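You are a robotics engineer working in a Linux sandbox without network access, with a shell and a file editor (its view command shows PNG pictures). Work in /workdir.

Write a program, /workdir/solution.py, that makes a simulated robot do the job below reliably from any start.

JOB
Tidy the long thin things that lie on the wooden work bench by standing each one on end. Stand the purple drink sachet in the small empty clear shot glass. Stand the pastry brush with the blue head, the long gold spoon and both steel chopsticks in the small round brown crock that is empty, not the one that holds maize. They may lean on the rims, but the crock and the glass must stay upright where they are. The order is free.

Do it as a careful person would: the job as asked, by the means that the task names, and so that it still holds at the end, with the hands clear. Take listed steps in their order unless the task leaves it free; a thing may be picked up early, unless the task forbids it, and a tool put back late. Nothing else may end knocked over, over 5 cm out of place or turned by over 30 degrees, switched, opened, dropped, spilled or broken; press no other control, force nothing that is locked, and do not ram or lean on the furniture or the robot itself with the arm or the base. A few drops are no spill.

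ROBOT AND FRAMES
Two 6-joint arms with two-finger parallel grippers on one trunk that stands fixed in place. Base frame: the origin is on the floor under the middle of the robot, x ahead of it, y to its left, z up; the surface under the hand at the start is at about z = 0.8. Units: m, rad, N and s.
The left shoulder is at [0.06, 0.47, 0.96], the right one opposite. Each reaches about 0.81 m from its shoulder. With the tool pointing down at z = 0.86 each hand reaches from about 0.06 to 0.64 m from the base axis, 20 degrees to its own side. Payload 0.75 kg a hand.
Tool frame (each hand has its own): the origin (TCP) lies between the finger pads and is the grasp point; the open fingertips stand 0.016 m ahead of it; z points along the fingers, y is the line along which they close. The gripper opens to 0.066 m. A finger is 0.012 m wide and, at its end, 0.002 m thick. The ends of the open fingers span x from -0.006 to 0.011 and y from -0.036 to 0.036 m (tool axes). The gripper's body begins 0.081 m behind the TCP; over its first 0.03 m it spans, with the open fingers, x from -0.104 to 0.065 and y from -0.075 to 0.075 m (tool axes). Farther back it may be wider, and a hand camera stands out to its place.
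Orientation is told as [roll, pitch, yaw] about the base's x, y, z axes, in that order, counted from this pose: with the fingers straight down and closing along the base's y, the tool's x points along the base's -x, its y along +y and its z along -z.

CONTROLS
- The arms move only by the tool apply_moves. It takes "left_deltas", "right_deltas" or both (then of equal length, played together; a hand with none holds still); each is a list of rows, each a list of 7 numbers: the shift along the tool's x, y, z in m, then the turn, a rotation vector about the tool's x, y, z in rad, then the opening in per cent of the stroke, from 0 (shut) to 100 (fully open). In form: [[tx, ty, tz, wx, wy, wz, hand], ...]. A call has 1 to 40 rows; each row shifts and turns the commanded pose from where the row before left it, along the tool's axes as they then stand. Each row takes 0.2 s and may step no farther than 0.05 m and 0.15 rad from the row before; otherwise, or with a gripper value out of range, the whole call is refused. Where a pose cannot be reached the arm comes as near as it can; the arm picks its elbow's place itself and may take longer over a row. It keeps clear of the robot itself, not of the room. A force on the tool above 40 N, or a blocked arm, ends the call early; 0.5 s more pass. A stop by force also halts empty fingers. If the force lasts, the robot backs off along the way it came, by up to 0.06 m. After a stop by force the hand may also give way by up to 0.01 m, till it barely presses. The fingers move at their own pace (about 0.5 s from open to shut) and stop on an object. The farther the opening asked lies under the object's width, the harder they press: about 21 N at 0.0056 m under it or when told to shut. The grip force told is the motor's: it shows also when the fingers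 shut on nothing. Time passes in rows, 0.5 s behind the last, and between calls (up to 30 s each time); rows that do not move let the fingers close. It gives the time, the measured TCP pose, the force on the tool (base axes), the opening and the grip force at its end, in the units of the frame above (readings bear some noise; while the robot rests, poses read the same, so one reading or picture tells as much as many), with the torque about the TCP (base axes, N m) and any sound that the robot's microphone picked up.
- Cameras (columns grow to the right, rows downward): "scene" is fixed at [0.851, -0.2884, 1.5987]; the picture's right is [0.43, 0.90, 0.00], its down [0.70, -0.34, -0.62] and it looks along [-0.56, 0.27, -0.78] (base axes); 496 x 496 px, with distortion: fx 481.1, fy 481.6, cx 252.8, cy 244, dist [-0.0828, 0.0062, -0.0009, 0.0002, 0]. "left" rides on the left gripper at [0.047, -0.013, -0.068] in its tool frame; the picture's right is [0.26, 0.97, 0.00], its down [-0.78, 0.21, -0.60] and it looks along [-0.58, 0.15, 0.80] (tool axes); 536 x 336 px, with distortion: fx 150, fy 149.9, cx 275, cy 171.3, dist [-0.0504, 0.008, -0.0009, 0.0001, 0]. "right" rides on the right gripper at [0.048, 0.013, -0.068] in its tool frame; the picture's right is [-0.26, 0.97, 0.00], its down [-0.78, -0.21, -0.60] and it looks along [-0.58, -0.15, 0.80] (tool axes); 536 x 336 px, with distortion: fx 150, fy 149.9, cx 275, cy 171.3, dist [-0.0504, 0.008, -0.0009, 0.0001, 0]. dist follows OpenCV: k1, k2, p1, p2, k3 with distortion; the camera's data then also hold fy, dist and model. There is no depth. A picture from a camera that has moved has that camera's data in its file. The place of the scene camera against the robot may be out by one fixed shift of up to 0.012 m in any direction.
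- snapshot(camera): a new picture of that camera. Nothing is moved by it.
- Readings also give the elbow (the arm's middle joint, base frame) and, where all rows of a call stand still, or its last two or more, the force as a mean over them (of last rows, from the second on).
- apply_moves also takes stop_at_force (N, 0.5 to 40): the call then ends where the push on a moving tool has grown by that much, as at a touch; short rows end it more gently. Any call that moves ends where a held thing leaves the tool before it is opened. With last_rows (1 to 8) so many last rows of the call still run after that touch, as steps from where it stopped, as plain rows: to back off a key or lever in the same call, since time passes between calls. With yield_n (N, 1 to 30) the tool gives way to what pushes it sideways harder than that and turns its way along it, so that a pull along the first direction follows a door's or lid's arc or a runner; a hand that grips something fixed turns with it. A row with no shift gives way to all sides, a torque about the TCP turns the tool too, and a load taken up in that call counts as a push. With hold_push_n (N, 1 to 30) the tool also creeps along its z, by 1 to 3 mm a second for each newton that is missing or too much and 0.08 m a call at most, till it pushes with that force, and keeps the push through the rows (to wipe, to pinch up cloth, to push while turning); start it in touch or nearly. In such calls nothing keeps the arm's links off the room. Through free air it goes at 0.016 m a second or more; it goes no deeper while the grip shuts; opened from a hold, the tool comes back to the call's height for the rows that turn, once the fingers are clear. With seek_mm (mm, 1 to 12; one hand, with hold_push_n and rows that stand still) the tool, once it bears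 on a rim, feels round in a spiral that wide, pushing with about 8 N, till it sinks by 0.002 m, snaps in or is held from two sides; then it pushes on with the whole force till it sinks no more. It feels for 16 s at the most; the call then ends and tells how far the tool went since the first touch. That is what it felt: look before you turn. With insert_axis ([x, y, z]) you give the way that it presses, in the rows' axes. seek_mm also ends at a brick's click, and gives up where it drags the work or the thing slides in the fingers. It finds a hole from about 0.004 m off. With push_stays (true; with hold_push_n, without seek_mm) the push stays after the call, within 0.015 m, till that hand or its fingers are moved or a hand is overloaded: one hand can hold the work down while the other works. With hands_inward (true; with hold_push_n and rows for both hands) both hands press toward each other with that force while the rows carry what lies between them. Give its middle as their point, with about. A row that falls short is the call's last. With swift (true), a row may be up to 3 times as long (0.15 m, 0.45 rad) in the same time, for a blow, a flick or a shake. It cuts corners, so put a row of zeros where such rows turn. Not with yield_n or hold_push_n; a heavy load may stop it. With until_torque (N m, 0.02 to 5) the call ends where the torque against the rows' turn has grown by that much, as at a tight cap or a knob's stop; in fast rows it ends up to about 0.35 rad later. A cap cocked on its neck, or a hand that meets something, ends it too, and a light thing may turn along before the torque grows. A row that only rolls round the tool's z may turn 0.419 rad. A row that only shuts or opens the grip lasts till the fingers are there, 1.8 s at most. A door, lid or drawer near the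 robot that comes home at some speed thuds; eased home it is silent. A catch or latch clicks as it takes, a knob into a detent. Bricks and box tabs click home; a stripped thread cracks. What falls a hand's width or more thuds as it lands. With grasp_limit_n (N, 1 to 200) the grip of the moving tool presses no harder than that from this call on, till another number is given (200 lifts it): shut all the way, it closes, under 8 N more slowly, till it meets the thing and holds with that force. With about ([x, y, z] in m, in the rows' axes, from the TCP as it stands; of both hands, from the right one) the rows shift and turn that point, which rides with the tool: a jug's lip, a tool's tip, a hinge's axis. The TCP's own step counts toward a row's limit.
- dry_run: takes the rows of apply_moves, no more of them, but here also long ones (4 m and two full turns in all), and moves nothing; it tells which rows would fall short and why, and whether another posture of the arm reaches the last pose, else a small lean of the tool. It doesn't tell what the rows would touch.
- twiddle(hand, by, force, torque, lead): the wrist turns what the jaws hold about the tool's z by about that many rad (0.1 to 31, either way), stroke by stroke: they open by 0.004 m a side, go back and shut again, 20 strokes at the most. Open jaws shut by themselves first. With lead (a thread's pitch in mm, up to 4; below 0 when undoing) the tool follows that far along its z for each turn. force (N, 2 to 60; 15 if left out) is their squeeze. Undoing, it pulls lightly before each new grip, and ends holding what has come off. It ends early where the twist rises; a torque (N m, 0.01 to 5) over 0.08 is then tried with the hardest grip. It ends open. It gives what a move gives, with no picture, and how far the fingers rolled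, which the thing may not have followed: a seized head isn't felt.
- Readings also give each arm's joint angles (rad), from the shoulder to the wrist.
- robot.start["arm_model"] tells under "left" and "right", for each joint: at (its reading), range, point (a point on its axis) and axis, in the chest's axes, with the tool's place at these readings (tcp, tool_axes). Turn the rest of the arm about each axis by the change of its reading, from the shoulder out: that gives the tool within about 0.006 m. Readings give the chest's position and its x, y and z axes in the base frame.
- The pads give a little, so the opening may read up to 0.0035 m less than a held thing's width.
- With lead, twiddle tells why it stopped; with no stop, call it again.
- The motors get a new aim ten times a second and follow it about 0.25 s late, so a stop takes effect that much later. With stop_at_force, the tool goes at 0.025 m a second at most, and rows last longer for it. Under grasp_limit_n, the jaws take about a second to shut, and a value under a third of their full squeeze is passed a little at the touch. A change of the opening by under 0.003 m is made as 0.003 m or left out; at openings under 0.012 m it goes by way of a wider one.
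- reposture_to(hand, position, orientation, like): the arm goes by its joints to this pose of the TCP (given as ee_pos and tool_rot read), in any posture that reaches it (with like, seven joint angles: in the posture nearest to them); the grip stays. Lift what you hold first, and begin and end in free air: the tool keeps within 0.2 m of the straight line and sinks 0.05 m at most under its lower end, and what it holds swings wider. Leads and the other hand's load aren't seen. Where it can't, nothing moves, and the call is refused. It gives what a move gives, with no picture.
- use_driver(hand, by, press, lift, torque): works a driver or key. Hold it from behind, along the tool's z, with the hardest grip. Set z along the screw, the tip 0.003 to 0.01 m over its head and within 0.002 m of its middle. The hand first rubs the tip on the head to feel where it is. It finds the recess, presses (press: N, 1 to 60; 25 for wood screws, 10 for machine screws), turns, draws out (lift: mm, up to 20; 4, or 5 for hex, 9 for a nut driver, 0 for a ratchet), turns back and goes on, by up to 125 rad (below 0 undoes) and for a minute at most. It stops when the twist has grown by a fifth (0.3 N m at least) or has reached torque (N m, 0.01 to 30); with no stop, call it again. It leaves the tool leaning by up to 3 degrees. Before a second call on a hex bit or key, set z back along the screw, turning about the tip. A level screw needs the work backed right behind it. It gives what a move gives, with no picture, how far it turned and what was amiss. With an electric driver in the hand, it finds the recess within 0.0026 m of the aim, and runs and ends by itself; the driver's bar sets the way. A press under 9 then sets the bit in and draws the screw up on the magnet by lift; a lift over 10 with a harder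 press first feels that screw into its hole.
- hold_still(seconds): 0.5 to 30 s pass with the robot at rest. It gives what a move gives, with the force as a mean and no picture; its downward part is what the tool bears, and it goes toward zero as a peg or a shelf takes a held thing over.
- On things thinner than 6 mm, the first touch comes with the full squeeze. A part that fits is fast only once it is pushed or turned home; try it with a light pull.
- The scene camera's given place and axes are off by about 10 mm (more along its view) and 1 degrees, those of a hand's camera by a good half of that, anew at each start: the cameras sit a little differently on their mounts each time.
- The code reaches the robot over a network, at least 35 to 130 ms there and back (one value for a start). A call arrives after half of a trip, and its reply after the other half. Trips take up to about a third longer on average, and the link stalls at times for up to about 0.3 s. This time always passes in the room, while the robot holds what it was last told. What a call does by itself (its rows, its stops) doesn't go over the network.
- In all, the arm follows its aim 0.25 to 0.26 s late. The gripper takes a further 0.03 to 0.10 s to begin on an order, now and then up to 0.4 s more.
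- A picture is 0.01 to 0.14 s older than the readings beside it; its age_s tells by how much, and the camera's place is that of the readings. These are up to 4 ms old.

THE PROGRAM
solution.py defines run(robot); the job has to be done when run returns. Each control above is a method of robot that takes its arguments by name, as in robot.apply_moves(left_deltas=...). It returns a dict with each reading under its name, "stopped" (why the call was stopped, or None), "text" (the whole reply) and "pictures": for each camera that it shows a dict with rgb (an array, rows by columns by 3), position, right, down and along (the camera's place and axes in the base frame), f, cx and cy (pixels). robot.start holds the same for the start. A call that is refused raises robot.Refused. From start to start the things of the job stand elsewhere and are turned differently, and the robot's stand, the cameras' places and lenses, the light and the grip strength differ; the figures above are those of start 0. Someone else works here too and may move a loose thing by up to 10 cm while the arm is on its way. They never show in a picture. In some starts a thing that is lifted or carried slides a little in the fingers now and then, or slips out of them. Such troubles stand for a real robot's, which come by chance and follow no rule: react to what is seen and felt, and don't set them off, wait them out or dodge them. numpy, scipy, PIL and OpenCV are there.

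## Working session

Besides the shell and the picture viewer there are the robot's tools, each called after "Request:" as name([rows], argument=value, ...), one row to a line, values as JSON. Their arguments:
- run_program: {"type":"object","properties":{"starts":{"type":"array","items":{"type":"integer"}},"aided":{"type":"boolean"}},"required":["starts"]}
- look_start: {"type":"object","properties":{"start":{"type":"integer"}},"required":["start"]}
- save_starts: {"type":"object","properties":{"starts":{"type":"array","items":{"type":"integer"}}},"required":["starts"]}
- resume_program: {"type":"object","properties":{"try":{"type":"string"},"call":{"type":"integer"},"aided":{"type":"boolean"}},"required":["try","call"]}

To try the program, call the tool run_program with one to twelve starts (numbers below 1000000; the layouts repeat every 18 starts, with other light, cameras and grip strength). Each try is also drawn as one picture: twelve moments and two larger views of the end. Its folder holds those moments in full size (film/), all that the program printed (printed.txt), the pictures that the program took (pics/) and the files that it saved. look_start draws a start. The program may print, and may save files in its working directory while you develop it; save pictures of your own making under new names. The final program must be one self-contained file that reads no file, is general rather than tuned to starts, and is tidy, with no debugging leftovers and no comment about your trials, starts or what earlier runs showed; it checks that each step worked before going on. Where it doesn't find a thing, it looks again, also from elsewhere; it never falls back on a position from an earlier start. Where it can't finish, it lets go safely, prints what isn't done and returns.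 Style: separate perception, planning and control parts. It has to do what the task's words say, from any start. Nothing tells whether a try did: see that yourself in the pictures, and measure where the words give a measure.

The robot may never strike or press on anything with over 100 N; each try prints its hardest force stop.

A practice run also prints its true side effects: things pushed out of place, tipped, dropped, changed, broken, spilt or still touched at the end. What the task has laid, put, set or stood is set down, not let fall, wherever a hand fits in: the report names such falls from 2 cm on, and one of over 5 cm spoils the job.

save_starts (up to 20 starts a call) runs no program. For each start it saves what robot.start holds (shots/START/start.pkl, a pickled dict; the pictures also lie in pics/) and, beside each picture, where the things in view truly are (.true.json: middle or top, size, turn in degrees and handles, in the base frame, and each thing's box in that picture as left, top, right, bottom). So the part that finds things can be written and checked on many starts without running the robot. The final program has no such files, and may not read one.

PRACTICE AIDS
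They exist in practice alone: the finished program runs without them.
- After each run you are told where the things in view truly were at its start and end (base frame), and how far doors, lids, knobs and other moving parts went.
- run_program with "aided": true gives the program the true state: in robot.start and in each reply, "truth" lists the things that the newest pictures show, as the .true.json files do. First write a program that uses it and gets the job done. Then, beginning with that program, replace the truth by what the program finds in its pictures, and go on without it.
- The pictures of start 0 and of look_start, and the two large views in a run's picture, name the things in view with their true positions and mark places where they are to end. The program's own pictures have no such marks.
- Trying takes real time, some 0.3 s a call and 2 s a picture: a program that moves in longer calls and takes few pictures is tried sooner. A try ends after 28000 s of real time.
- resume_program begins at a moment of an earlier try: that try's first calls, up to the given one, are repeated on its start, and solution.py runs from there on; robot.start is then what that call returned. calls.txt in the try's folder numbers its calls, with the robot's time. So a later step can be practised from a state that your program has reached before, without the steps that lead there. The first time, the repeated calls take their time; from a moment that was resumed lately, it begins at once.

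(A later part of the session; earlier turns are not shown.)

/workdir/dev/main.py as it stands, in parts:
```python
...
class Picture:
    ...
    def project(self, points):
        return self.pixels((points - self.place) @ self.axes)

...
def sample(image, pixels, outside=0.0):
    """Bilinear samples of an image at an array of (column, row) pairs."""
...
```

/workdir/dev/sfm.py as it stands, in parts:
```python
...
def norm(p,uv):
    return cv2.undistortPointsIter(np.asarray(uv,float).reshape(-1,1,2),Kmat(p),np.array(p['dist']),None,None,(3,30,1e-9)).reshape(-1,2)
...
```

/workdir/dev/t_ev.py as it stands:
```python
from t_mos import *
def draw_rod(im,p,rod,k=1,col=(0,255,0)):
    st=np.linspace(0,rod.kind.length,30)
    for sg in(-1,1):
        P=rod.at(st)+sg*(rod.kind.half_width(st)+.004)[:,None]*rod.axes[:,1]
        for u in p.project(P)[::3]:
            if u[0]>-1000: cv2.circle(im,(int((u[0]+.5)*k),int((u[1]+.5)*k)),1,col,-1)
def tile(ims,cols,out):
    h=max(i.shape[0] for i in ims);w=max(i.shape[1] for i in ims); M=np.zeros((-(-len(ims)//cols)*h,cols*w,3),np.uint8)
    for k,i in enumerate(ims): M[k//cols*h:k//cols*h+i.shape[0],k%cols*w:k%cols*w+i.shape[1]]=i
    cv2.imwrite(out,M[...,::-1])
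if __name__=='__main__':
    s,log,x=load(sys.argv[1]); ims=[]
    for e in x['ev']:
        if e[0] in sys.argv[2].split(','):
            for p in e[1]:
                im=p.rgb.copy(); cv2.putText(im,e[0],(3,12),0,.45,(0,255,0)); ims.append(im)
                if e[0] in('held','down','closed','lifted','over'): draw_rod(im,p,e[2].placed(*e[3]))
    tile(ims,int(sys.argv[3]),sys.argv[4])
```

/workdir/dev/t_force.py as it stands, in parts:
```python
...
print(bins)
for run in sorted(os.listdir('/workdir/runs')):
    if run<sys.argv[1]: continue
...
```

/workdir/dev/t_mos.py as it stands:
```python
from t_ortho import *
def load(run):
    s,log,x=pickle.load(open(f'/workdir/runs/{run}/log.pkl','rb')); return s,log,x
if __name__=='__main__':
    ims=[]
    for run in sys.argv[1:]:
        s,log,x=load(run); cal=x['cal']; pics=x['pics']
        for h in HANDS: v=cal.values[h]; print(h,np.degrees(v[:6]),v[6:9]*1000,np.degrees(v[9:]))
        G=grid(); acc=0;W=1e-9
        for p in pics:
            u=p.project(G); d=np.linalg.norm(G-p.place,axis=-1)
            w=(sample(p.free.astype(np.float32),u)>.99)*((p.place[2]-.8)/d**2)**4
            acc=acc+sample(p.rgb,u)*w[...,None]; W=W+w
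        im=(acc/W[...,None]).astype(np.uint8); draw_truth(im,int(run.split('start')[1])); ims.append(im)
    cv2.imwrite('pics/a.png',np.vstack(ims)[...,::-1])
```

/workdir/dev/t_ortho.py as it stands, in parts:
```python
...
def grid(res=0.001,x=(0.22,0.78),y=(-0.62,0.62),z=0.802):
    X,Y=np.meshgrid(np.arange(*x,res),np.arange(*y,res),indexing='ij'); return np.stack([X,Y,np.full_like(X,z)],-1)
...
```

Request:
run_program(starts=[107,108,109,110,111,112,113,114], aided=true)

```text
start 107: the program ran to its end; ended at 439 s after 213 calls; force stops 0; side effects: none; picture: runs/009_start107/film.png
truly, at the start (base frame, m): drink sachet middle [0.48, -0.18, 0.804], turned -180.0 degrees; shot top [0.516, -0.109, 0.808], turned 59.0 degrees; pastry brush middle [0.39, -0.357, 0.806], turned 67.0 degrees; long spoon middle [0.393, 0.345, 0.802], turned -27.0 degrees; steel chopstick middle [0.467, -0.226, 0.802], turned 172.0 degrees; steel chopstick middle [0.421, 0.13, 0.802], turned 2.0 degrees; small crock middle [0.477, 0.013, 0.851], turned -14.0 degrees; small glass middle [0.517, -0.108, 0.828], turned 59.0 degrees; rice wine bowl middle [0.63, 0.142, 0.823], turned 90.0 degrees; stone mortar middle [0.665, -0.22, 0.843], turned 90.0 degrees; steel cup middle [0.655, 0.01, 0.839], turned 90.0 degrees
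truly, at the end (base frame, m): drink sachet middle [0.519, -0.092, 0.867], turned 78.0 degrees; shot top [0.516, -0.109, 0.808], turned 60.0 degrees; pastry brush middle [0.509, 0.024, 0.906], turned -165.0 degrees; crock top [0.477, 0.013, 0.805], turned -14.0 degrees; long spoon middle [0.441, 0.021, 0.907], turned -14.0 degrees; steel chopstick middle [0.474, -0.021, 0.898], turned -88.0 degrees; steel chopstick middle [0.484, 0.047, 0.897], turned -99.0 degrees; garlic clove middle [0.604, -0.375, 0.81], turned 90.0 degrees
truly, parts that move: hand vacuum power button slides from 0 (shut) to 2 (open) mm: -0 at the start, -0 to -0 on the way, -0 at the end
drink sachet right side +1 tilt 10 st 0.090 call 49
   miss 1.6 touch -4.0 at -0.2 gap 0.0198 9.0 lifted 0.0198 [-0. -0. -0.]/[-1.  1.] over 0.0198 [ 1. -3. -3.]/[-0.  2.]
   replanned over 0.0198 [1. 0. 0.]/[-0.  0.]
   down 1.3 [1. 1. 1.]/[0. 1.] free [-3.  1.  6.]/[ 1. -8.] lean 24
pastry brush right side +1 tilt 0 st 0.185 call 82
   miss 2.3 touch -4.0 at -0.8 gap 0.0169 19.5 lifted 0.0169 [-0. -1.  2.]/[-2.  1.] over 0.0169 [ 2. -1. -5.]/[-0.  3.]
   replanned over 0.0169 [ 1.  1. -0.]/[-0. -1.]
   down 2.8 [ 1. -0.  0.]/[-0. -0.] free [-2.  3.  2.]/[-0. -4.] lean 14
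long spoon left side -1 tilt 0 st 0.185 call 119
   miss 1.1 touch -4.0 at -0.8 gap 0.007 28.6 lifted 0.007 [-2. -1.  2.]/[-1.  1.] over 0.007 [ 5. -1. -7.]/[-0. -1.]
   down 2.2 [ 3. -1. -8.]/[-0. -1.] free [-2. -1. -5.]/[-0.  5.] lean 17
steel chopstick right side +1 tilt 10 st 0.140 call 149
   miss 0.8 touch -2.0 at -0.0 gap 0.0047 19.7 lifted 0.0047 [-2. -1. -0.]/[-1.  1.] over 0.0047 [ 1. -2. -2.]/[-0. -0.]
   down 1.6 [-0. -3. -3.]/[ 0. -1.] free [-10.  19. -36.]/[-9. 20.] lean 35
steel chopstick left side +1 tilt 0 st 0.155 call 176
   miss 1.6 touch -4.0 at -1.0 gap 0.0047 20.6 lifted 0.0047 [-1.  2. -1.]/[-0. -0.] over 0.0047 [ 5.  4. -6.]/[-0. -1.]
   replanned over 0.0047 [-1. -0.  1.]/[-0. -0.]
   down 2.5 [0. 0. 2.]/[1. 0.] free [-11.  -9. -38.]/[ 4. 22.] lean 35

start 108: the program ran to its end; ended at 409 s after 207 calls; force stops 0; side effects: none; picture: runs/009_start108/film.png
truly, at the start (base frame, m): drink sachet middle [0.514, -0.194, 0.804], turned 4.0 degrees; shot top [0.53, -0.099, 0.808], turned -3.0 degrees; pastry brush middle [0.376, -0.348, 0.806], turned -54.0 degrees; long spoon middle [0.434, 0.209, 0.802], turned 5.0 degrees; steel chopstick middle [0.456, -0.228, 0.802], turned 3.0 degrees; steel chopstick middle [0.402, 0.147, 0.802], turned -8.0 degrees; small crock middle [0.415, -0.089, 0.851], turned -8.0 degrees; small glass middle [0.531, -0.099, 0.828], turned -3.0 degrees; rice wine bowl middle [0.63, 0.142, 0.823], turned 90.0 degrees; steel cup middle [0.655, 0.01, 0.839], turned 90.0 degrees
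truly, at the end (base frame, m): drink sachet middle [0.534, -0.082, 0.867], turned 81.0 degrees; shot top [0.53, -0.099, 0.808], turned -3.0 degrees; pastry brush middle [0.448, -0.085, 0.907], turned -164.0 degrees; crock top [0.415, -0.09, 0.805], turned -8.0 degrees; long spoon middle [0.391, -0.062, 0.909], turned -54.0 degrees; steel chopstick middle [0.428, -0.128, 0.906], turned 98.0 degrees; steel chopstick middle [0.375, -0.086, 0.907], turned 174.0 degrees; garlic clove middle [0.604, -0.375, 0.81], turned 90.0 degrees
truly, parts that move: hand vacuum power button slides from 0 (shut) to 2 (open) mm: -0 at the start, -0 to -0 on the way, -0 at the end
drink sachet right side +1 tilt -15 st 0.110 call 49
   miss 2.2 touch -2.0 at 0.2 gap 0.0199 9.1 lifted 0.0199 [ 4. -1.  1.]/[-1.  1.] over 0.0199 [ 2. -1. -1.]/[-1.  9.]
   replanned over 0.0199 [-2. -0. -0.]/[-0. -0.]
   down 0.4 [-1.  0. -0.]/[0. 0.] free [-3.  1.  5.]/[-4. -7.] lean 24
pastry brush right side +1 tilt 20 st 0.155 call 81
   MOVED 84 pastry brush [10. -3.  0.] 0.0
   MOVED 85 pastry brush [ 41. -16.   0.] 0.0
pastry brush right side +1 tilt 30 st 0.140 call 89
   miss 1.4 touch -2.0 at 0.2 gap 0.0158 19.2 lifted 0.0158 [ 1. -1. -1.]/[ 1. -0.] over 0.0158 [ 4. -0. -2.]/[1. 0.]
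   down 0.8 [ 4. -2. -2.]/[ 0. -0.] free [-2. -4. -3.]/[ 0. -1.] lean 11
long spoon left side -1 tilt 10 st 0.170 call 113
   miss 1.5 touch -2.0 at 0.1 gap 0.007 27.8 lifted 0.007 [-2.  0.  0.]/[0. 1.] over 0.007 [ 0.  1. -1.]/[-0.  5.]
   replanned over 0.007 [ 1. -0. -0.]/[ 0. -0.]
   down 2.6 [-0. -1.  0.]/[0. 0.] free [-1.  0.  4.]/[ 2. -0.] lean 12
steel chopstick right side +1 tilt 10 st 0.185 call 149
   miss 0.9 touch -4.0 at -0.3 gap 0.0046 20.2 lifted 0.0046 [0. 1. 1.]/[-1.  0.] over 0.0046 [ 2. -2.  1.]/[-1.  0.]
   down 1.3 [ 2. -0.  1.]/[-1.  0.]    MOVED 175 pastry brush [ 1. -4.  1.] -8.0
   MOVED 175 long spoon [ 0. -4.  2.] 4.0
free [ 10. -11. -55.]/[ 4. 32.] lean 47
steel chopstick left side +1 tilt 0 st 0.140 call 179
   miss 2.3 touch -2.0 at 0.0 gap 0.0048 18.4 lifted 0.0048 [ 2. -0.  1.]/[0. 0.] over 0.0048 [ 2.  0. -1.]/[ 1. -0.]
   down 1.0 [ 2. -0. -1.]/[1. 0.] free [ -5.   3. -11.]/[-1. 10.] lean 25

start 109: the program ran to its end; ended at 397 s after 204 calls; force stops 0; side effects: none; picture: runs/009_start109/film.png
truly, at the start (base frame, m): drink sachet middle [0.444, -0.189, 0.804], turned -162.0 degrees; shot top [0.574, -0.007, 0.808], turned -144.0 degrees; pastry brush middle [0.356, -0.374, 0.806], turned 127.0 degrees; long spoon middle [0.408, 0.353, 0.802], turned 46.0 degrees; steel chopstick middle [0.45, -0.23, 0.802], turned -180.0 degrees; steel chopstick middle [0.44, 0.143, 0.802], turned 58.0 degrees; small crock middle [0.429, -0.072, 0.851], turned 169.0 degrees; garlic clove middle [0.604, -0.375, 0.81], turned 90.0 degrees; small glass middle [0.573, -0.008, 0.828], turned -144.0 degrees; side dish plate middle [0.62, -0.375, 0.81], turned 90.0 degrees; stone mortar middle [0.665, -0.22,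 0.843], turned 90.0 degrees; garlic clove middle [0.628, -0.375, 0.81], turned 90.0 degrees; rice wine bowl middle [0.63, 0.142, 0.823], turned 90.0 degrees; wooden pestle middle [0.715, -0.335, 0.895], turned 90.0 degrees; soybean measuring cup middle [0.635, 0.27, 0.85], turned -90.0 degrees; steel cup middle [0.655, 0.01, 0.839], turned 90.0 degrees
truly, at the end (base frame, m): drink sachet middle [0.581, 0.007, 0.868], turned 62.0 degrees; shot top [0.573, -0.007, 0.808], turned -144.0 degrees; pastry brush middle [0.461, -0.068, 0.907], turned -178.0 degrees; crock top [0.429, -0.072, 0.805], turned 169.0 degrees; long spoon middle [0.407, -0.043, 0.907], turned -60.0 degrees; steel chopstick middle [0.422, -0.111, 0.904], turned -98.0 degrees; steel chopstick middle [0.421, -0.036, 0.917], turned -63.0 degrees; garlic clove middle [0.604, -0.375, 0.81], turned 90.0 degrees
truly, parts that move: hand vacuum power button slides from 0 (shut) to 2 (open) mm: -0 at the start, -0 to -0 on the way, -0 at the end
drink sachet right side +1 tilt 20 st 0.090 call 49
   miss 1.6 touch -4.0 at -0.5 gap 0.02 8.1 lifted 0.02 [-1. -2.  1.]/[-0. -0.] over 0.02 [-3.  4.  2.]/[0. 0.]
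   down 2.1 [-4.  4.  2.]/[0. 0.] free [-2. -0.  2.]/[ 1. -5.] lean 21
pastry brush right side -1 tilt 20 st 0.140 call 76
   miss 1.5 touch -4.0 at -1.0 gap 0.0158 19.7 lifted 0.0158 [ 2. -2.  1.]/[-2.  0.] over 0.0158 [4. 1. 5.]/[-1.  1.]
   down 1.1 [5. 0. 4.]/[-1.  1.] free [-2.  4.  2.]/[ 0. -3.] lean 13
long spoon left side -1 tilt 20 st 0.140 call 105
   miss 2.1 touch -4.0 at -1.6 gap 0.007 21.6 lifted 0.007 [-2. -3.  3.]/[0. 2.] over 0.007 [3. 2. 3.]/[ 1. -1.]
   replanned over 0.007 [ 2.  1. -1.]/[0. 1.]
   down 2.4 [ 1. -2. -0.]/[-0. -0.] free [-2. -1.  1.]/[-1.  1.] lean 13
steel chopstick right side +1 tilt 0 st 0.155 call 140
   miss 0.9 touch -4.0 at -0.9 gap 0.0045 20.3 lifted 0.0045 [ 1. -0.  1.]/[-0. -0.] over 0.0045 [-0.  5. -0.]/[-0.  0.]
   down 3.1 [-0.  4.  0.]/[-0.  0.]    MOVED 163 long spoon [11. 14. -1.] -33.0
free [-11.   1. -39.]/[-1. 22.] lean 35
steel chopstick left side +1 tilt 0 st 0.140 call 167
   miss 0.7 touch -6.0 at -4.1 gap 0.0045 20.4 lifted 0.0045 [-0. -5.  4.]/[ 0. -1.] over 0.0045 [ 5. -4.  0.]/[ 0. -1.]
   replanned over 0.0045 [-0.  1.  1.]/[ 0. -1.]
   down 2.7 [-1.  1. -1.]/[ 1. -7.] free [ 3.  0. 15.]/[ 1. -7.] lean 9

start 110: the program ran to its end; ended at 464 s after 219 calls; force stops 0; side effects: none; picture: runs/009_start110/film.png
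truly, at the start (base frame, m): drink sachet middle [0.395, -0.147, 0.804], turned -95.0 degrees; shot top [0.52, -0.118, 0.808], turned 60.0 degrees; pastry brush middle [0.43, -0.38, 0.806], turned -21.0 degrees; long spoon middle [0.423, 0.409, 0.802], turned -35.0 degrees; steel chopstick middle [0.45, -0.23, 0.802], turned -180.0 degrees; steel chopstick middle [0.38, 0.234, 0.802], turned 3.0 degrees; small crock middle [0.468, 0.061, 0.851], turned -18.0 degrees; small glass middle [0.521, -0.117, 0.828], turned 60.0 degrees; rice wine bowl middle [0.63, 0.142, 0.823], turned 90.0 degrees; soybean measuring cup middle [0.635, 0.27, 0.85], turned -90.0 degrees; steel cup middle [0.655, 0.01, 0.839], turned 90.0 degrees; tea cup middle [0.675, -0.08, 0.833], turned 90.0 degrees
truly, at the end (base frame, m): drink sachet middle [0.536, -0.116, 0.868], turned 8.0 degrees; shot top [0.52, -0.118, 0.808], turned 60.0 degrees; pastry brush middle [0.464, 0.028, 0.907], turned 79.0 degrees; crock top [0.468, 0.061, 0.805], turned -18.0 degrees; long spoon middle [0.478, 0.096, 0.908], turned -111.0 degrees; steel chopstick middle [0.435, 0.064, 0.898], turned -173.0 degrees; steel chopstick middle [0.501, 0.052, 0.897], turned 165.0 degrees; hand vacuum power button middle [0.456, 0.8, 0.897], slid to -0.0 (shut 0.0, open 0.002); garlic clove middle [0.604, -0.375, 0.81], turned 90.0 degrees
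truly, parts that move: hand vacuum power button slides from 0 (shut) to 2 (open) mm: -0 at the start, -0 to -0 on the way, -0 at the end
drink sachet right side +1 tilt 0 st 0.090 call 49
   miss 1.2 touch -4.0 at -1.3 gap 0.0202 8.0 lifted 0.0198 [-1.  7.  2.]/[2. 1.] over 0.0198 [ 7.  5. -6.]/[2. 1.]
   replanned over 0.0198 [ 1. -0. -1.]/[-0. -1.]
   down 2.3 [ 1. -0. -0.]/[-0. -1.] free [-3. -2.  4.]/[ 3. -4.] lean 21
pastry brush right side +1 tilt 0 st 0.140 call 81
   miss 1.8 touch -4.0 at -1.6 gap 0.0163 18.8 lifted 0.0161 [ 1. -8.  1.]/[-3. -0.] over 0.016 [ 8. -4. -5.]/[-2.  1.]
   replanned over 0.0159 [ 1. -2. -0.]/[1. 0.]
   down 0.8 [ 0. -0. -0.]/[1. 0.] free [-2. -3.  1.]/[-1.  2.] lean 12
long spoon left side -1 tilt 0 st 0.185 call 114
   MOVED 115 long spoon [25. 53.  0.] -1.0
   MOVED 116 long spoon [10. 21.  0.] 1.0
long spoon left side -1 tilt 10 st 0.170 call 122
   miss 2.2 touch -2.0 at 0.1 gap 0.007 21.0 lifted 0.007 [-1. -3.  1.]/[0. 1.] over 0.007 [-0.  4.  1.]/[-1.  8.]
   replanned over 0.007 [-2. -1.  2.]/[0. 0.]
   down 0.8 [-0. -1.  2.]/[ 0. -0.] free [-2. -2.  2.]/[1. 1.] lean 13
steel chopstick right side -1 tilt 10 st 0.170 call 155
   miss 2.1 touch -4.0 at -1.1 gap 0.0046 20.1 lifted 0.0046 [-0. -4.  2.]/[-0. -0.] over 0.0046 [ 6.  1. -7.]/[-0. -1.]
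   down 3.2 [ 7.  0. -8.]/[-1. -1.] free [-11.  -2. -36.]/[ 3. 19.] lean 35
steel chopstick left side +1 tilt 20 st 0.200 call 183
   miss 1.2 touch -4.0 at -1.1 gap 0.0046 20.5 lifted 0.0046 [ 0. -1.  2.]/[0. 0.] over 0.0046 [ 7.  5. -2.]/[-0.  1.]
   replanned over 0.0046 [-0.  0. -1.]/[-0. -0.]
   down 0.6 [-0.  0. -2.]/[0. 0.] free [-12.  -0.  26.]/[ -0. -15.] lean 34

start 111: the program ran to its end; ended at 432 s after 202 calls; force stops 0; side effects: none; picture: runs/009_start111/film.png
truly, at the start (base frame, m): drink sachet middle [0.447, -0.194, 0.804], turned -32.0 degrees; shot top [0.55, -0.16, 0.808], turned 90.0 degrees; pastry brush middle [0.36, -0.418, 0.806], turned 123.0 degrees; long spoon middle [0.454, 0.342, 0.802], turned 55.0 degrees; steel chopstick middle [0.437, -0.267, 0.802], turned 176.0 degrees; steel chopstick middle [0.431, 0.112, 0.802], turned -141.0 degrees; small crock middle [0.53, -0.05, 0.851], turned 90.0 degrees; small glass middle [0.55, -0.159, 0.828], turned 90.0 degrees; rice wine bowl middle [0.63, 0.092, 0.823], turned 90.0 degrees; soybean measuring cup middle [0.635, 0.22, 0.85], turned -90.0 degrees; steel cup middle [0.655, -0.04, 0.839], turned 90.0 degrees; stone mortar middle [0.665, -0.27, 0.843], turned 90.0 degrees; garlic clove middle [0.604, -0.425, 0.81], turned 90.0 degrees; side dish plate middle [0.62, -0.425, 0.81], turned 90.0 degrees; garlic clove middle [0.628, -0.425, 0.81], turned 90.0 degrees; tea cup middle [0.675, -0.13, 0.833], turned 90.0 degrees
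truly, at the end (base frame, m): drink sachet middle [0.553, -0.144, 0.868], turned -100.0 degrees; shot top [0.55, -0.16, 0.808], turned 90.0 degrees; pastry brush middle [0.561, -0.038, 0.906], turned -162.0 degrees; long spoon middle [0.495, -0.043, 0.909], turned -14.0 degrees; steel chopstick middle [0.524, -0.09, 0.911], turned -99.0 degrees; steel chopstick middle [0.525, -0.009, 0.911], turned 95.0 degrees; hand vacuum power button middle [0.455, 0.75, 0.897], slid to -0.0 (shut 0.0, open 0.002); garlic clove middle [0.604, -0.425, 0.81], turned 90.0 degrees; side dish plate middle [0.62, -0.425, 0.81], turned 90.0 degrees; hand vacuum middle [0.536, 0.75, 0.821], turned -180.0 degrees; garlic clove middle [0.628, -0.425, 0.81], turned 90.0 degrees
truly, parts that move: hand vacuum power button slides from 0 (shut) to 2 (open) mm: -0 at the start, -0 to -0 on the way, -0 at the end
drink sachet right side -1 tilt 10 st 0.110 call 49
   miss 1.5 touch -4.0 at -0.6 gap 0.0201 8.5 lifted 0.0201 [ 1. -4. -1.]/[1. 1.] over 0.0201 [ 4. -4. -6.]/[-0.  0.]
   replanned over 0.0201 [1. 1. 0.]/[0. 0.]
   down 1.3 [ 0.  0. -0.]/[ 0. -0.] free [-3. -1.  5.]/[ 2. -6.] lean 22
pastry brush right side -1 tilt 20 st 0.140 call 81
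   miss 1.9 touch -2.0 at -0.2 gap 0.016 18.1 lifted 0.016 [ 1.  7. -0.]/[2. 0.] over 0.016 [ 2.  3. -5.]/[1. 1.]
   replanned over 0.016 [-0. -1. -0.]/[-0. -1.]
   down 2.3 [-1. -1. -0.]/[-0. -1.] free [-2.  2.  3.]/[ 1. -4.] lean 14
long spoon left side +1 tilt 20 st 0.140 call 114
   miss 1.6 touch -2.0 at 0.3 gap 0.0072 19.2 lifted 0.0068 [ 1. -2. -1.]/[ 0. -1.] over 0.0068 [ 4.  5. -4.]/[-0. -0.]
   replanned over 0.0068 [ 1. -1.  1.]/[-0. -0.]
   down 1.9 [ 0. -0.  1.]/[ 0. -0.] free [-1. -2.  3.]/[-0. -0.] lean 12
steel chopstick right side +1 tilt 10 st 0.155 call 147
   miss 2.0 touch -2.0 at 0.1 gap 0.0046 18.8 lifted 0.0046 [-2. -3.  1.]/[-0. -0.] over 0.0046 [ 3. -3. -4.]/[-0.  0.]
   down 1.5 [ 3. -3. -4.]/[-0. -1.] free [-4.  0. -8.]/[-2.  7.] lean 20
steel chopstick left side +1 tilt 0 st 0.140 call 174
   miss 0.7 touch -4.0 at -0.7 gap 0.0046 20.1 lifted 0.0046 [-1. -2.  2.]/[1. 1.] over 0.0046 [4. 3. 2.]/[0. 0.]
   down 0.8 [4. 3. 3.]/[1. 0.] free [-4. -1. -6.]/[3. 6.] lean 19

start 112: the program ran to its end; ended at 461 s after 229 calls; force stops 0; side effects: none; picture: runs/009_start112/film.png
truly, at the start (base frame, m): drink sachet middle [0.37, -0.136, 0.804], turned 114.0 degrees; shot top [0.462, -0.184, 0.808], turned 152.0 degrees; pastry brush middle [0.407, -0.395, 0.806], turned -33.0 degrees; long spoon middle [0.366, 0.426, 0.802], turned 51.0 degrees; steel chopstick middle [0.408, -0.278, 0.802], turned 3.0 degrees; steel chopstick middle [0.387, 0.186, 0.802], turned -2.0 degrees; small crock middle [0.463, 0.076, 0.851], turned 60.0 degrees; small glass middle [0.461, -0.183, 0.828], turned 152.0 degrees; rice wine bowl middle [0.63, 0.142, 0.823], turned 90.0 degrees; steel cup middle [0.655, 0.01, 0.839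], turned 90.0 degrees; soybean measuring cup middle [0.635, 0.27, 0.85], turned -90.0 degrees; stone mortar middle [0.665, -0.22, 0.843], turned 90.0 degrees; tea cup middle [0.675, -0.08, 0.833], turned 90.0 degrees; garlic clove middle [0.604, -0.375, 0.81], turned 90.0 degrees; side dish plate middle [0.62, -0.375, 0.81], turned 90.0 degrees; garlic clove middle [0.628, -0.375, 0.81], turned 90.0 degrees
truly, at the end (base frame, m): drink sachet middle [0.476, -0.193, 0.867], turned 145.0 degrees; shot top [0.462, -0.184, 0.808], turned 152.0 degrees; pastry brush middle [0.456, 0.044, 0.908], turned 75.0 degrees; crock top [0.463, 0.076, 0.805], turned 60.0 degrees; long spoon middle [0.473, 0.109, 0.91], turned -105.0 degrees; steel chopstick middle [0.433, 0.06, 0.899], turned 19.0 degrees; steel chopstick middle [0.447, 0.11, 0.903], turned -60.0 degrees; hand vacuum power button middle [0.456, 0.8, 0.897], slid to -0.0 (shut 0.0, open 0.002); garlic clove middle [0.604, -0.375, 0.81], turned 90.0 degrees
truly, parts that move: hand vacuum power button slides from 0 (shut) to 2 (open) mm: -0 at the start, -0 to -0 on the way, -0 at the end
drink sachet right side +1 tilt 0 st 0.090 call 49
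   miss 2.0 touch -2.0 at 0.2 gap 0.02 8.5 lifted 0.02 [-1.  3. -0.]/[-0. -0.] over 0.02 [-3.  1. -4.]/[-0.  2.]
   replanned over 0.02 [2. 1. 1.]/[-0.  0.]
   down 1.1 [1. 1. 0.]/[0. 0.] free [-2.  1.  4.]/[-2. -8.] lean 24
pastry brush right side +1 tilt 0 st 0.155 call 81
   miss 0.9 touch -2.0 at 0.4 gap 0.0163 15.9 lifted 0.0163 [-1. -1.  0.]/[-1.  0.] over 0.0163 [-1. -3. -2.]/[-0.  3.]
   replanned over 0.0163 [0. 1. 0.]/[ 0. -0.]
   down 2.9 [-3.  1.  1.]/[-0. -2.] free [-1. -2.  7.]/[ 0. -2.] lean 8
long spoon left side +1 tilt 30 st 0.185 call 115
   miss 1.0 touch -2.0 at 0.8 gap 0.007 17.9 lifted 0.007 [-0.  1. -2.]/[-0. 14.] 
   SETBACK 128 the left arm was stopped: stopped in row 21 (left hand): the held thing left the tool; the commanded pose is now the measured one
   MOVED 127 long spoon [  79. -151.  -22.] 23.0
    [([0.443, 0.274, 0.804], 74.0, 0, [0.8, 0.807])]
long spoon left side -1 tilt 20 st 0.140 call 134
   miss 1.2 touch -2.0 at 0.8 gap 0.007 22.4 lifted 0.007 [-2.  2. -0.]/[-0. -1.] over 0.007 [1. 4. 2.]/[0. 3.]
   replanned over 0.007 [-5. -2.  2.]/[ 0. -3.]
   replanned    down 7.0 [-4.  1. -1.]/[ 0. -2.] free [-0.  1.  9.]/[ 0. -4.] lean 8
steel chopstick right side -1 tilt 10 st 0.170 call 169
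   miss 0.8 touch -2.0 at 0.3 gap 0.0046 16.6 lifted 0.0046 [-2.  0. -1.]/[-0. -1.] over 0.0046 [ 0. -1. -3.]/[-0. -1.]
   down 0.7 [ 0. -1. -3.]/[-1. -2.] free [-12. -10. -33.]/[ 4. 19.] lean 35
steel chopstick left side -1 tilt 10 st 0.170 call 200
   miss 1.7 touch -2.0 at 0.1 gap 0.0046 16.4 lifted 0.0046 [-1. -1. -0.]/[ 0. -0.] over 0.0046 [ 3.  3. -1.]/[0. 1.]
   down 1.9 [ 3.  4. -1.]/[0. 0.] free [ -8.   3. -29.]/[-0. 17.] lean 30

start 113: the program ran to its end; ended at 468 s after 228 calls; force stops 0; side effects: chopstick on the floor; chopstick was dropped, not set down; picture: runs/009_start113/film.png
truly, at the start (base frame, m): drink sachet middle [0.516, -0.102, 0.804], turned -105.0 degrees; shot top [0.628, 0.072, 0.808], turned -92.0 degrees; pastry brush middle [0.49, -0.256, 0.806], turned -17.0 degrees; long spoon middle [0.413, 0.423, 0.802], turned 116.0 degrees; steel chopstick middle [0.5, -0.18, 0.802], turned -180.0 degrees; steel chopstick middle [0.444, 0.271, 0.802], turned -12.0 degrees; small crock middle [0.495, 0.146, 0.851], turned -103.0 degrees; small glass middle [0.628, 0.071, 0.828], turned -92.0 degrees; rice wine bowl middle [0.68, 0.192, 0.823], turned 90.0 degrees; soybean measuring cup middle [0.685, 0.32, 0.85], turned -90.0 degrees; stone mortar middle [0.715, -0.17, 0.843], turned 90.0 degrees; steel cup middle [0.705, 0.06, 0.839], turned 90.0 degrees; tea cup middle [0.725, -0.03, 0.833], turned 90.0 degrees; garlic clove middle [0.654, -0.325, 0.81], turned 90.0 degrees
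truly, at the end (base frame, m): drink sachet middle [0.619, 0.058, 0.867], turned -125.0 degrees; shot top [0.628, 0.072, 0.808], turned -92.0 degrees; pastry brush middle [0.488, 0.112, 0.907], turned 79.0 degrees; long spoon middle [0.503, 0.181, 0.902], turned -105.0 degrees; steel chopstick middle [0.189, 0.239, 0.002], turned -47.0 degrees; steel chopstick middle [0.444, 0.271, 0.802], turned -12.0 degrees
drink sachet right side +1 tilt 20 st 0.110 call 49
   miss 0.5 touch -4.0 at -0.8 gap 0.0199 8.6 lifted 0.0199 [ 0. -2.  1.]/[-1. -0.] over 0.0199 [ 1.  2. -0.]/[-0.  0.]
   down 2.4 [0. 1. 0.]/[-0.  0.] free [-3. -1. -6.]/[2. 8.] lean 24
pastry brush right side +1 tilt 0 st 0.140 call 77
   miss 2.1 touch -4.0 at -1.5 gap 0.0161 18.0 lifted 0.0161 [1. 1. 2.]/[ 1. -0.] over 0.0159 [ 1.  2. -0.]/[1. 0.]
   down 1.0 [-0.  1.  1.]/[ 1. -0.] free [-1. -0.  1.]/[-1.  3.] lean 13
long spoon left side +1 tilt 20 st 0.140 call 105
   MOVED 106 long spoon [102. -13.   0.] 6.0
long spoon left side -1 tilt 20 st 0.140 call 113
   miss 2.1 touch -4.0 at -1.8 gap 0.007 22.6 lifted 0.007 [-1. -1.  1.]/[-0. -1.] over 0.007 [-4. -0. -5.]/[-0. -1.]
   down 0.8 [-3. -0. -4.]/[-0. -1.] free [ -5.  -1. -19.]/[ 0. 13.] lean 25
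steel chopstick right side -1 tilt 20 st 0.170 call 139
   miss 2.2 touch -2.0 at -0.2 gap 0.0045 20.2 lifted 0.0045 [-2.  1.  1.]/[-0. -1.] over 0.0045 [-259.  191.   52.]/[41. 36.]
   replanned over 0.0045 [ -64. -188. -235.]/[-19. -37.]
   replanned    down 1.7 [ 1. -0.  0.]/[-0.  0.] free [-34. 102. -37.]/[ 8. 54.] lean 90
steel chopstick left side -1 tilt 30 st 0.200 call 173
   miss 1.6 touch -4.0 at -2.0 gap 0.0047 18.5 lifted 0.0047 [-0.  3.  2.]/[0. 0.] over 0.0046 [-306.  114.  -42.]/[ -8. -56.]
   replanned over 0.0046 [  92. -118.  175.]/[ -2. -31.]
   replanned 
   SETBACK 201 no placement
    [([0.444, 0.271, 0.802], -12.0, 0, [0.8, 0.803]), ([0.322, 0.157, 1.208], -47.0, 145, [1.144, 1.272])]
   MOVED 204 steel chopstick [-255.  -32. -800.] -35.0
   MOVED 204 steel chopstick [ 122.  114. -406.] 35.0
steel chopstick left side +1 tilt 20 st 0.185 call 206
steel chopstick left side +1 tilt 20 st 0.185 call 213
steel chopstick left side +1 tilt 20 st 0.185 call 220

start 114: the program ran to its end; ended at 416 s after 206 calls; force stops 0; side effects: none; picture: runs/009_start114/film.png
truly, at the start (base frame, m): drink sachet middle [0.495, -0.23, 0.804], turned -170.0 degrees; shot top [0.572, -0.056, 0.808], turned -12.0 degrees; pastry brush middle [0.409, -0.451, 0.806], turned 10.0 degrees; long spoon middle [0.317, 0.304, 0.802], turned -88.0 degrees; steel chopstick middle [0.45, -0.28, 0.802], turned -180.0 degrees; steel chopstick middle [0.478, 0.13, 0.802], turned -129.0 degrees; small crock middle [0.412, -0.071, 0.851], turned -42.0 degrees; small glass middle [0.573, -0.056, 0.828], turned -12.0 degrees; rice wine bowl middle [0.63, 0.092, 0.823], turned 90.0 degrees; steel cup middle [0.655, -0.04, 0.839], turned 90.0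 degrees; soybean measuring cup middle [0.635, 0.22, 0.85], turned -90.0 degrees; stone mortar middle [0.665, -0.27, 0.843], turned 90.0 degrees; tea cup middle [0.675, -0.13, 0.833], turned 90.0 degrees; garlic clove middle [0.604, -0.425, 0.81], turned 90.0 degrees; side dish plate middle [0.62, -0.425, 0.81], turned 90.0 degrees; garlic clove middle [0.628, -0.425, 0.81], turned 90.0 degrees
truly, at the end (base frame, m): drink sachet middle [0.578, -0.04, 0.867], turned 72.0 degrees; shot top [0.572, -0.056, 0.808], turned -12.0 degrees; pastry brush middle [0.445, -0.063, 0.907], turned -159.0 degrees; crock top [0.412, -0.071, 0.805], turned -42.0 degrees; long spoon middle [0.387, -0.047, 0.9], turned -49.0 degrees; steel chopstick middle [0.411, -0.107, 0.899], turned -72.0 degrees; steel chopstick middle [0.419, -0.032, 0.909], turned 86.0 degrees; garlic clove middle [0.604, -0.425, 0.81], turned 90.0 degrees; side dish plate middle [0.62, -0.425, 0.81], turned 90.0 degrees; garlic clove middle [0.628, -0.425, 0.81], turned 90.0 degrees
truly, parts that move: hand vacuum power button slides from 0 (shut) to 2 (open) mm: -0 at the start, -0 to -0 on the way, -0 at the end
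drink sachet right side +1 tilt 0 st 0.100 call 49
   miss 0.8 touch -2.0 at 2.7 gap 0.0198 8.1 lifted 0.0198 [ 1.  2. -3.]/[ 0. -0.] over 0.0198 [ 6. -8. -2.]/[-1.  0.]
   replanned over 0.0198 [ 1. -1. -0.]/[-0.  0.]
   down 0.6 [ 1.  0. -0.]/[-0.  0.] free [-3.  1.  5.]/[-1. -8.] lean 24
pastry brush right side -1 tilt 10 st 0.140 call 82
   miss 0.1 touch -2.0 at 2.2 gap 0.0157 19.3 lifted 0.0157 [ 1.  2. -4.]/[1. 0.] over 0.0157 [10. -4. -9.]/[-0. -1.]
   replanned over 0.0157 [-1. -1.  0.]/[ 0. -0.]
   down 1.7 [0. 0. 0.]/[-0. -0.] free [-1. -2.  0.]/[ 1. -3.] lean 13
long spoon left side +1 tilt 0 st 0.140 call 117
   miss 2.2 touch -2.0 at 0.1 gap 0.007 20.0 lifted 0.007 [-1. -9. -1.]/[ 0. -1.] over 0.007 [-3.  3. -8.]/[ 0. -1.]
   down 2.1 [-3.  3. -7.]/[ 0. -1.] free [-8.  6. 16.]/[ 1. -7.] lean 5
steel chopstick right side +1 tilt 0 st 0.140 call 145
   miss 2.2 touch -2.0 at 2.1 gap 0.0046 20.3 lifted 0.0046 [ 1.  0. -2.]/[-0. -0.] over 0.0046 [ 8. -8.  2.]/[-1. -0.]
   replanned over 0.0046 [-1.  0.  1.]/[ 0. -0.]
   down 1.7 [-0.  1. -1.]/[ 0. -1.] free [-12.  15. -26.]/[-7. 15.] lean 29
steel chopstick left side +1 tilt 0 st 0.140 call 178
   miss 0.8 touch -2.0 at 0.4 gap 0.0046 19.7 lifted 0.0046 [ 0.  7. -4.]/[-0. -1.] over 0.0046 [ 3.  7. -0.]/[ 1. -0.]
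   down 2.7 [ 4.  8. -1.]/[1. 1.] free [-5.  6. -4.]/[-1.  6.] lean 21
```

```bash
cd /workdir/dev && cat > t_mos2.py <<'E'
from t_mos import *
ims=[]
for run in sys.argv[1:]:
    s,log,x=load(run); pics=x['pics']
    G=grid(x=(.26,.74),y=(-.6,.6)); acc=0;W=1e-9
    for p in pics:
        u=p.project(G); d=np.linalg.norm(G-p.place,axis=-1)
        w=(sample(p.free.astype(np.float32),u)>.99)*((p.place[2]-.8)/d**2)**4
        acc=acc+sample(p.rgb,u)*w[...,None]; W=W+w
    ims.append((acc/W[...,None]).astype(np.uint8))
cv2.imwrite('/workdir/pics/a.png',np.vstack(ims)[...,::-1])
E
python t_mos2.py 009_start107 009_start110 009_start113
```

```text
(no output)
```

View /workdir/pics/a.png

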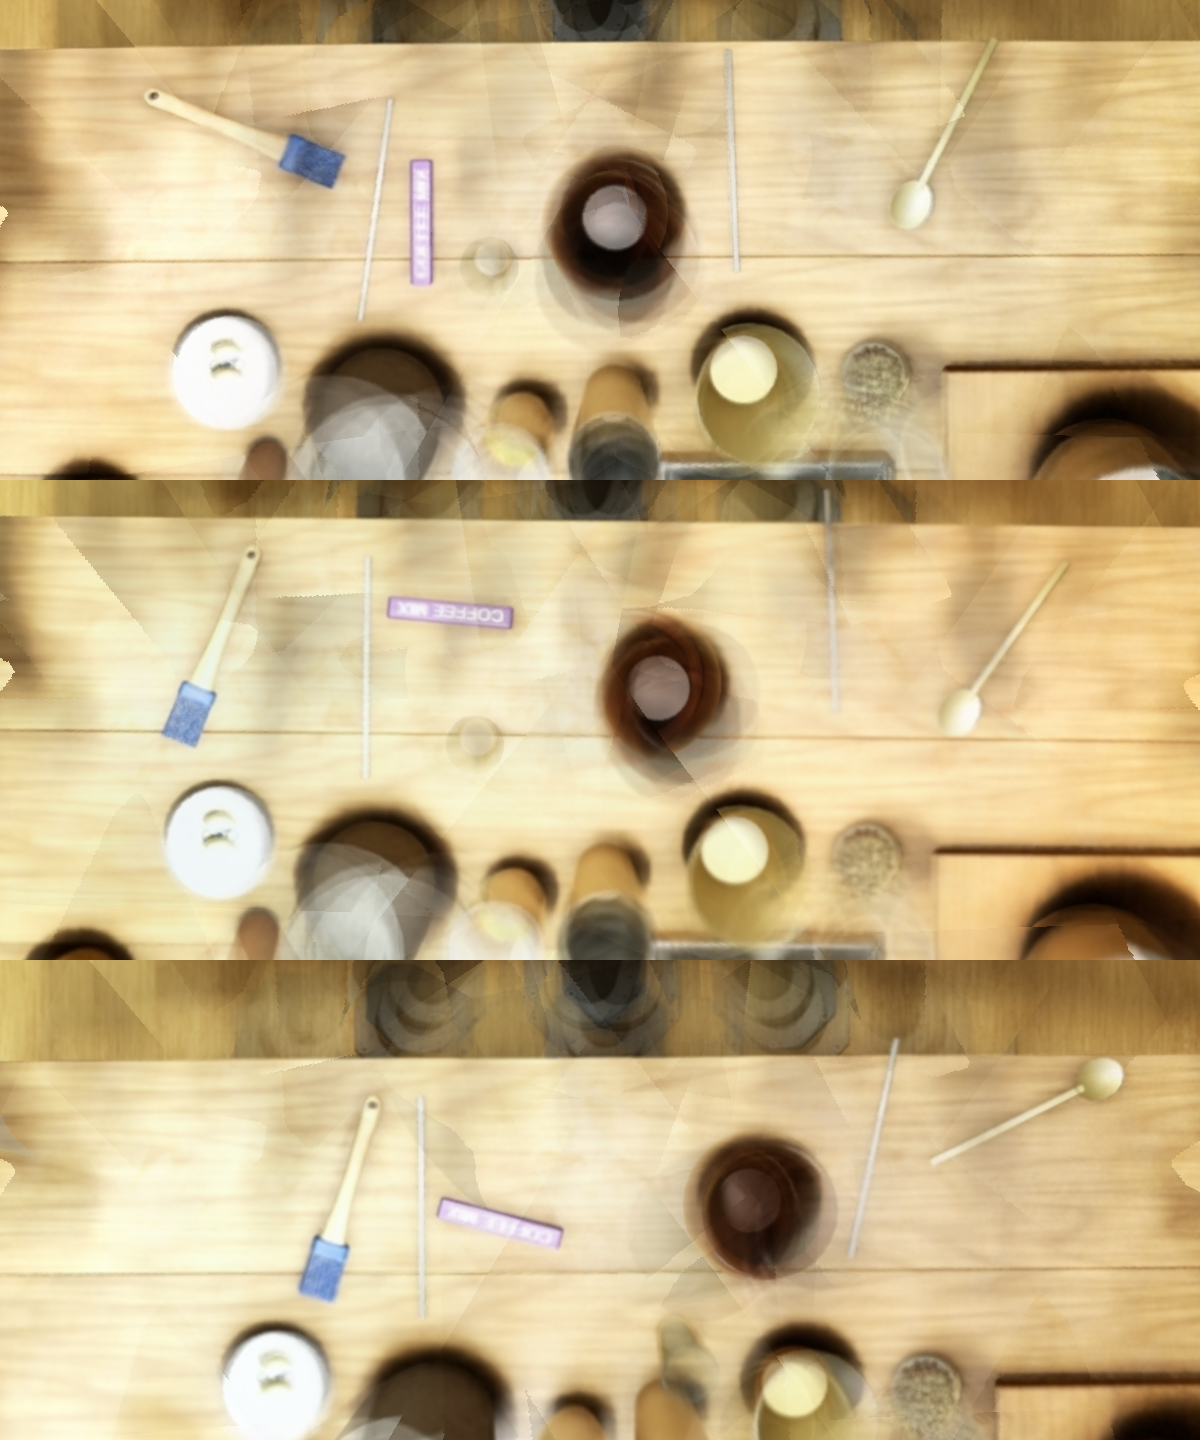

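```bash
cd /workdir/dev && cat > data.py <<'E'
from t_ev import *
import os
RUNS=[r for r in sorted(os.listdir('/workdir/runs')) if '006'<=r<'010']
def first_truth(s,log,upto=45):
    T=[]
    for r in [s]+[l[2] for l in log[:upto]]:
        for t in r.get('truth') or []:
            if 'centre' in t and not any(o['name']==t['name'] and np.linalg.norm(np.subtract(o['centre'],t['centre']))<.01 for o in T): T.append(t)
    return T
def crop(p,pt,half,size=200):
    u=p.project(np.array(pt)); k=p.focal[0]*half/max((pt-p.place)@p.axes[:,2],.01)
    M=np.array([[2*k/size,0,u[0]-k],[0,2*k/size,u[1]-k]]); return cv2.warpAffine(p.rgb,M,(size,size),flags=cv2.INTER_CUBIC|cv2.WARP_INVERSE_MAP)
E
cat > t_gl.py <<'E'
from data import *
ims=[]
for run in RUNS[3::2]:
    s,log,x=load(run); T=first_truth(s,log); g=[t for t in T if t['name']=='small glass'][0]; c=np.array(g['centre'])+[.005,0,0]
    ps=[p for p in x['pics'] if sample(p.free.astype(np.float32),p.project(c[None]))[0]>.9]; ps.sort(key=lambda p:np.linalg.norm(p.place-c))
    ps=[e[1] for e in x['ev'] if e[0]=='glass'][0][:2]+ps[:5]
    ims+=[crop(p,c,.05,180) for p in ps]+[np.zeros((180,180,3),np.uint8)]*(7-len(ps))
tile(ims,7,'/workdir/pics/a.png')
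E
python t_gl.py
```

```text
Traceback (most recent call last):
  File "/workdir/dev/t_gl.py", line 6, in <module>
    ps=[e[1] for e in x['ev'] if e[0]=='glass'][0][:2]+ps[:5]
       ~~~~~~~~~~~~~~~~~~~~~~~~~~~~~~~~~~~~~~~~^^^
IndexError: list index out of range
```

View /workdir/pics/a.png

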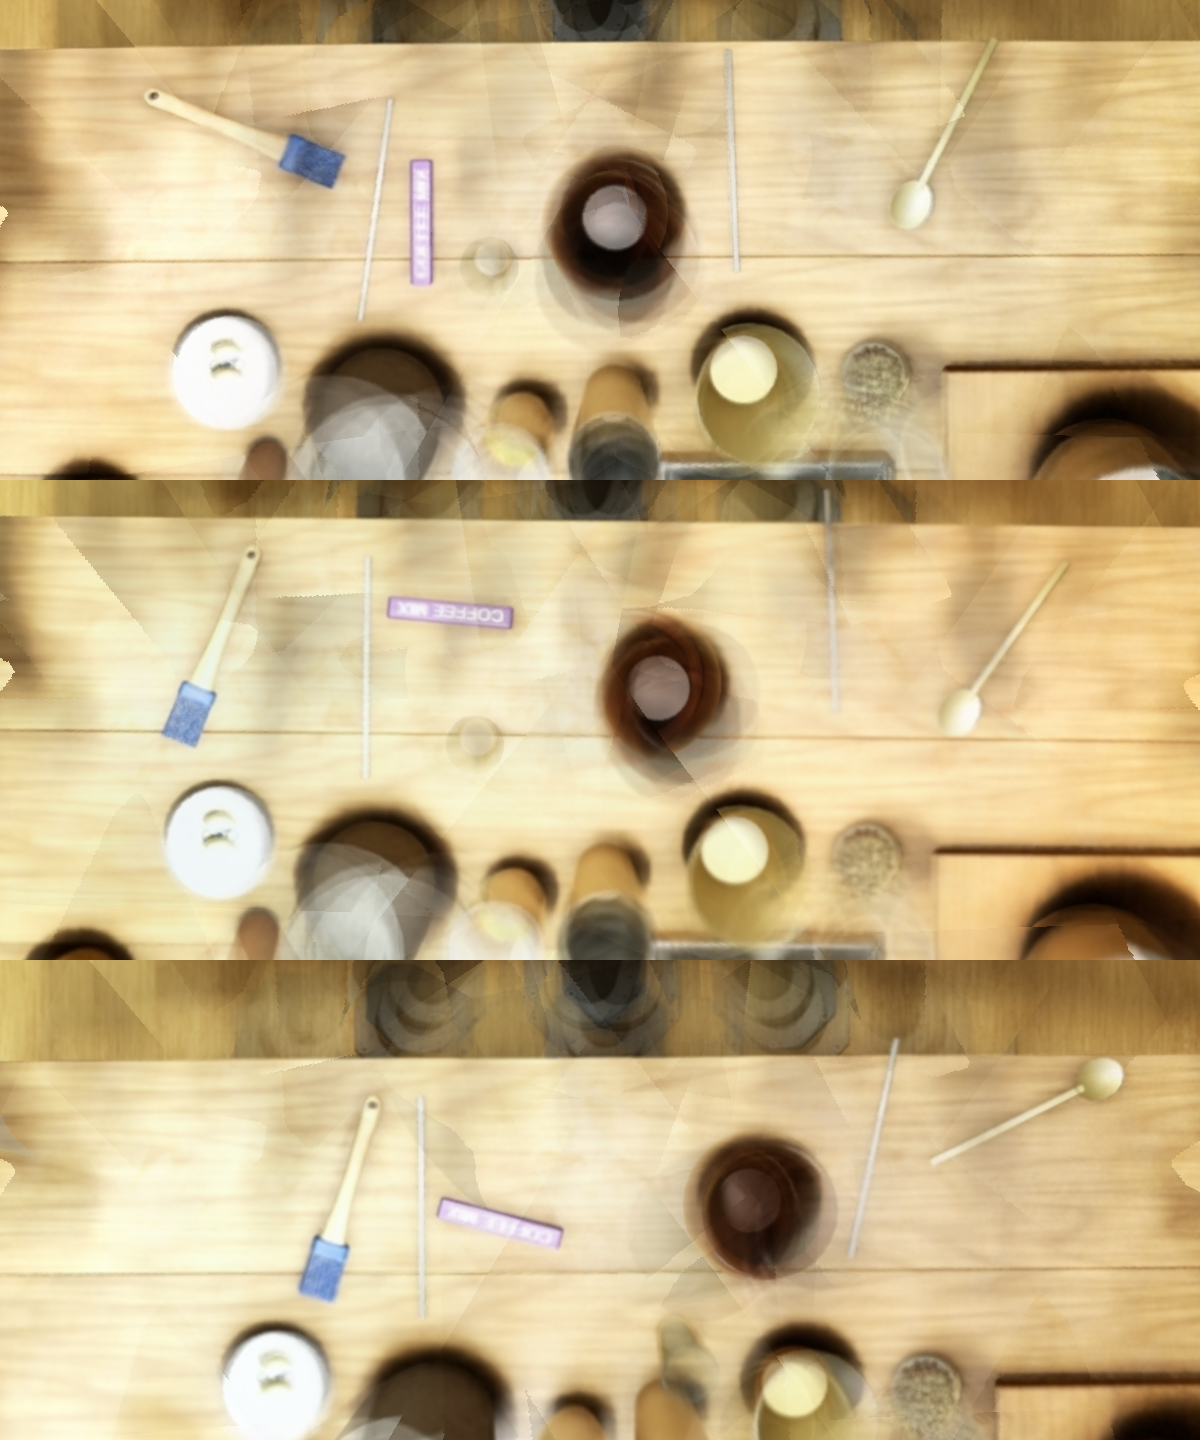

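```bash
cd /workdir/dev && sed -i "s/ps=\[e\[1\] for e in x\['ev'\] if e\[0\]=='glass'\]\[0\]\[:2\]+ps\[:5\]/ps=(sum([e[1] for e in x['ev'] if e[0]=='glass'],[])[:2]+ps)[:7]/; s/RUNS\[3::2\]/RUNS[3::3]+['009_start113']/" t_gl.py && python t_gl.py && echo ok
```

```text
ok
```

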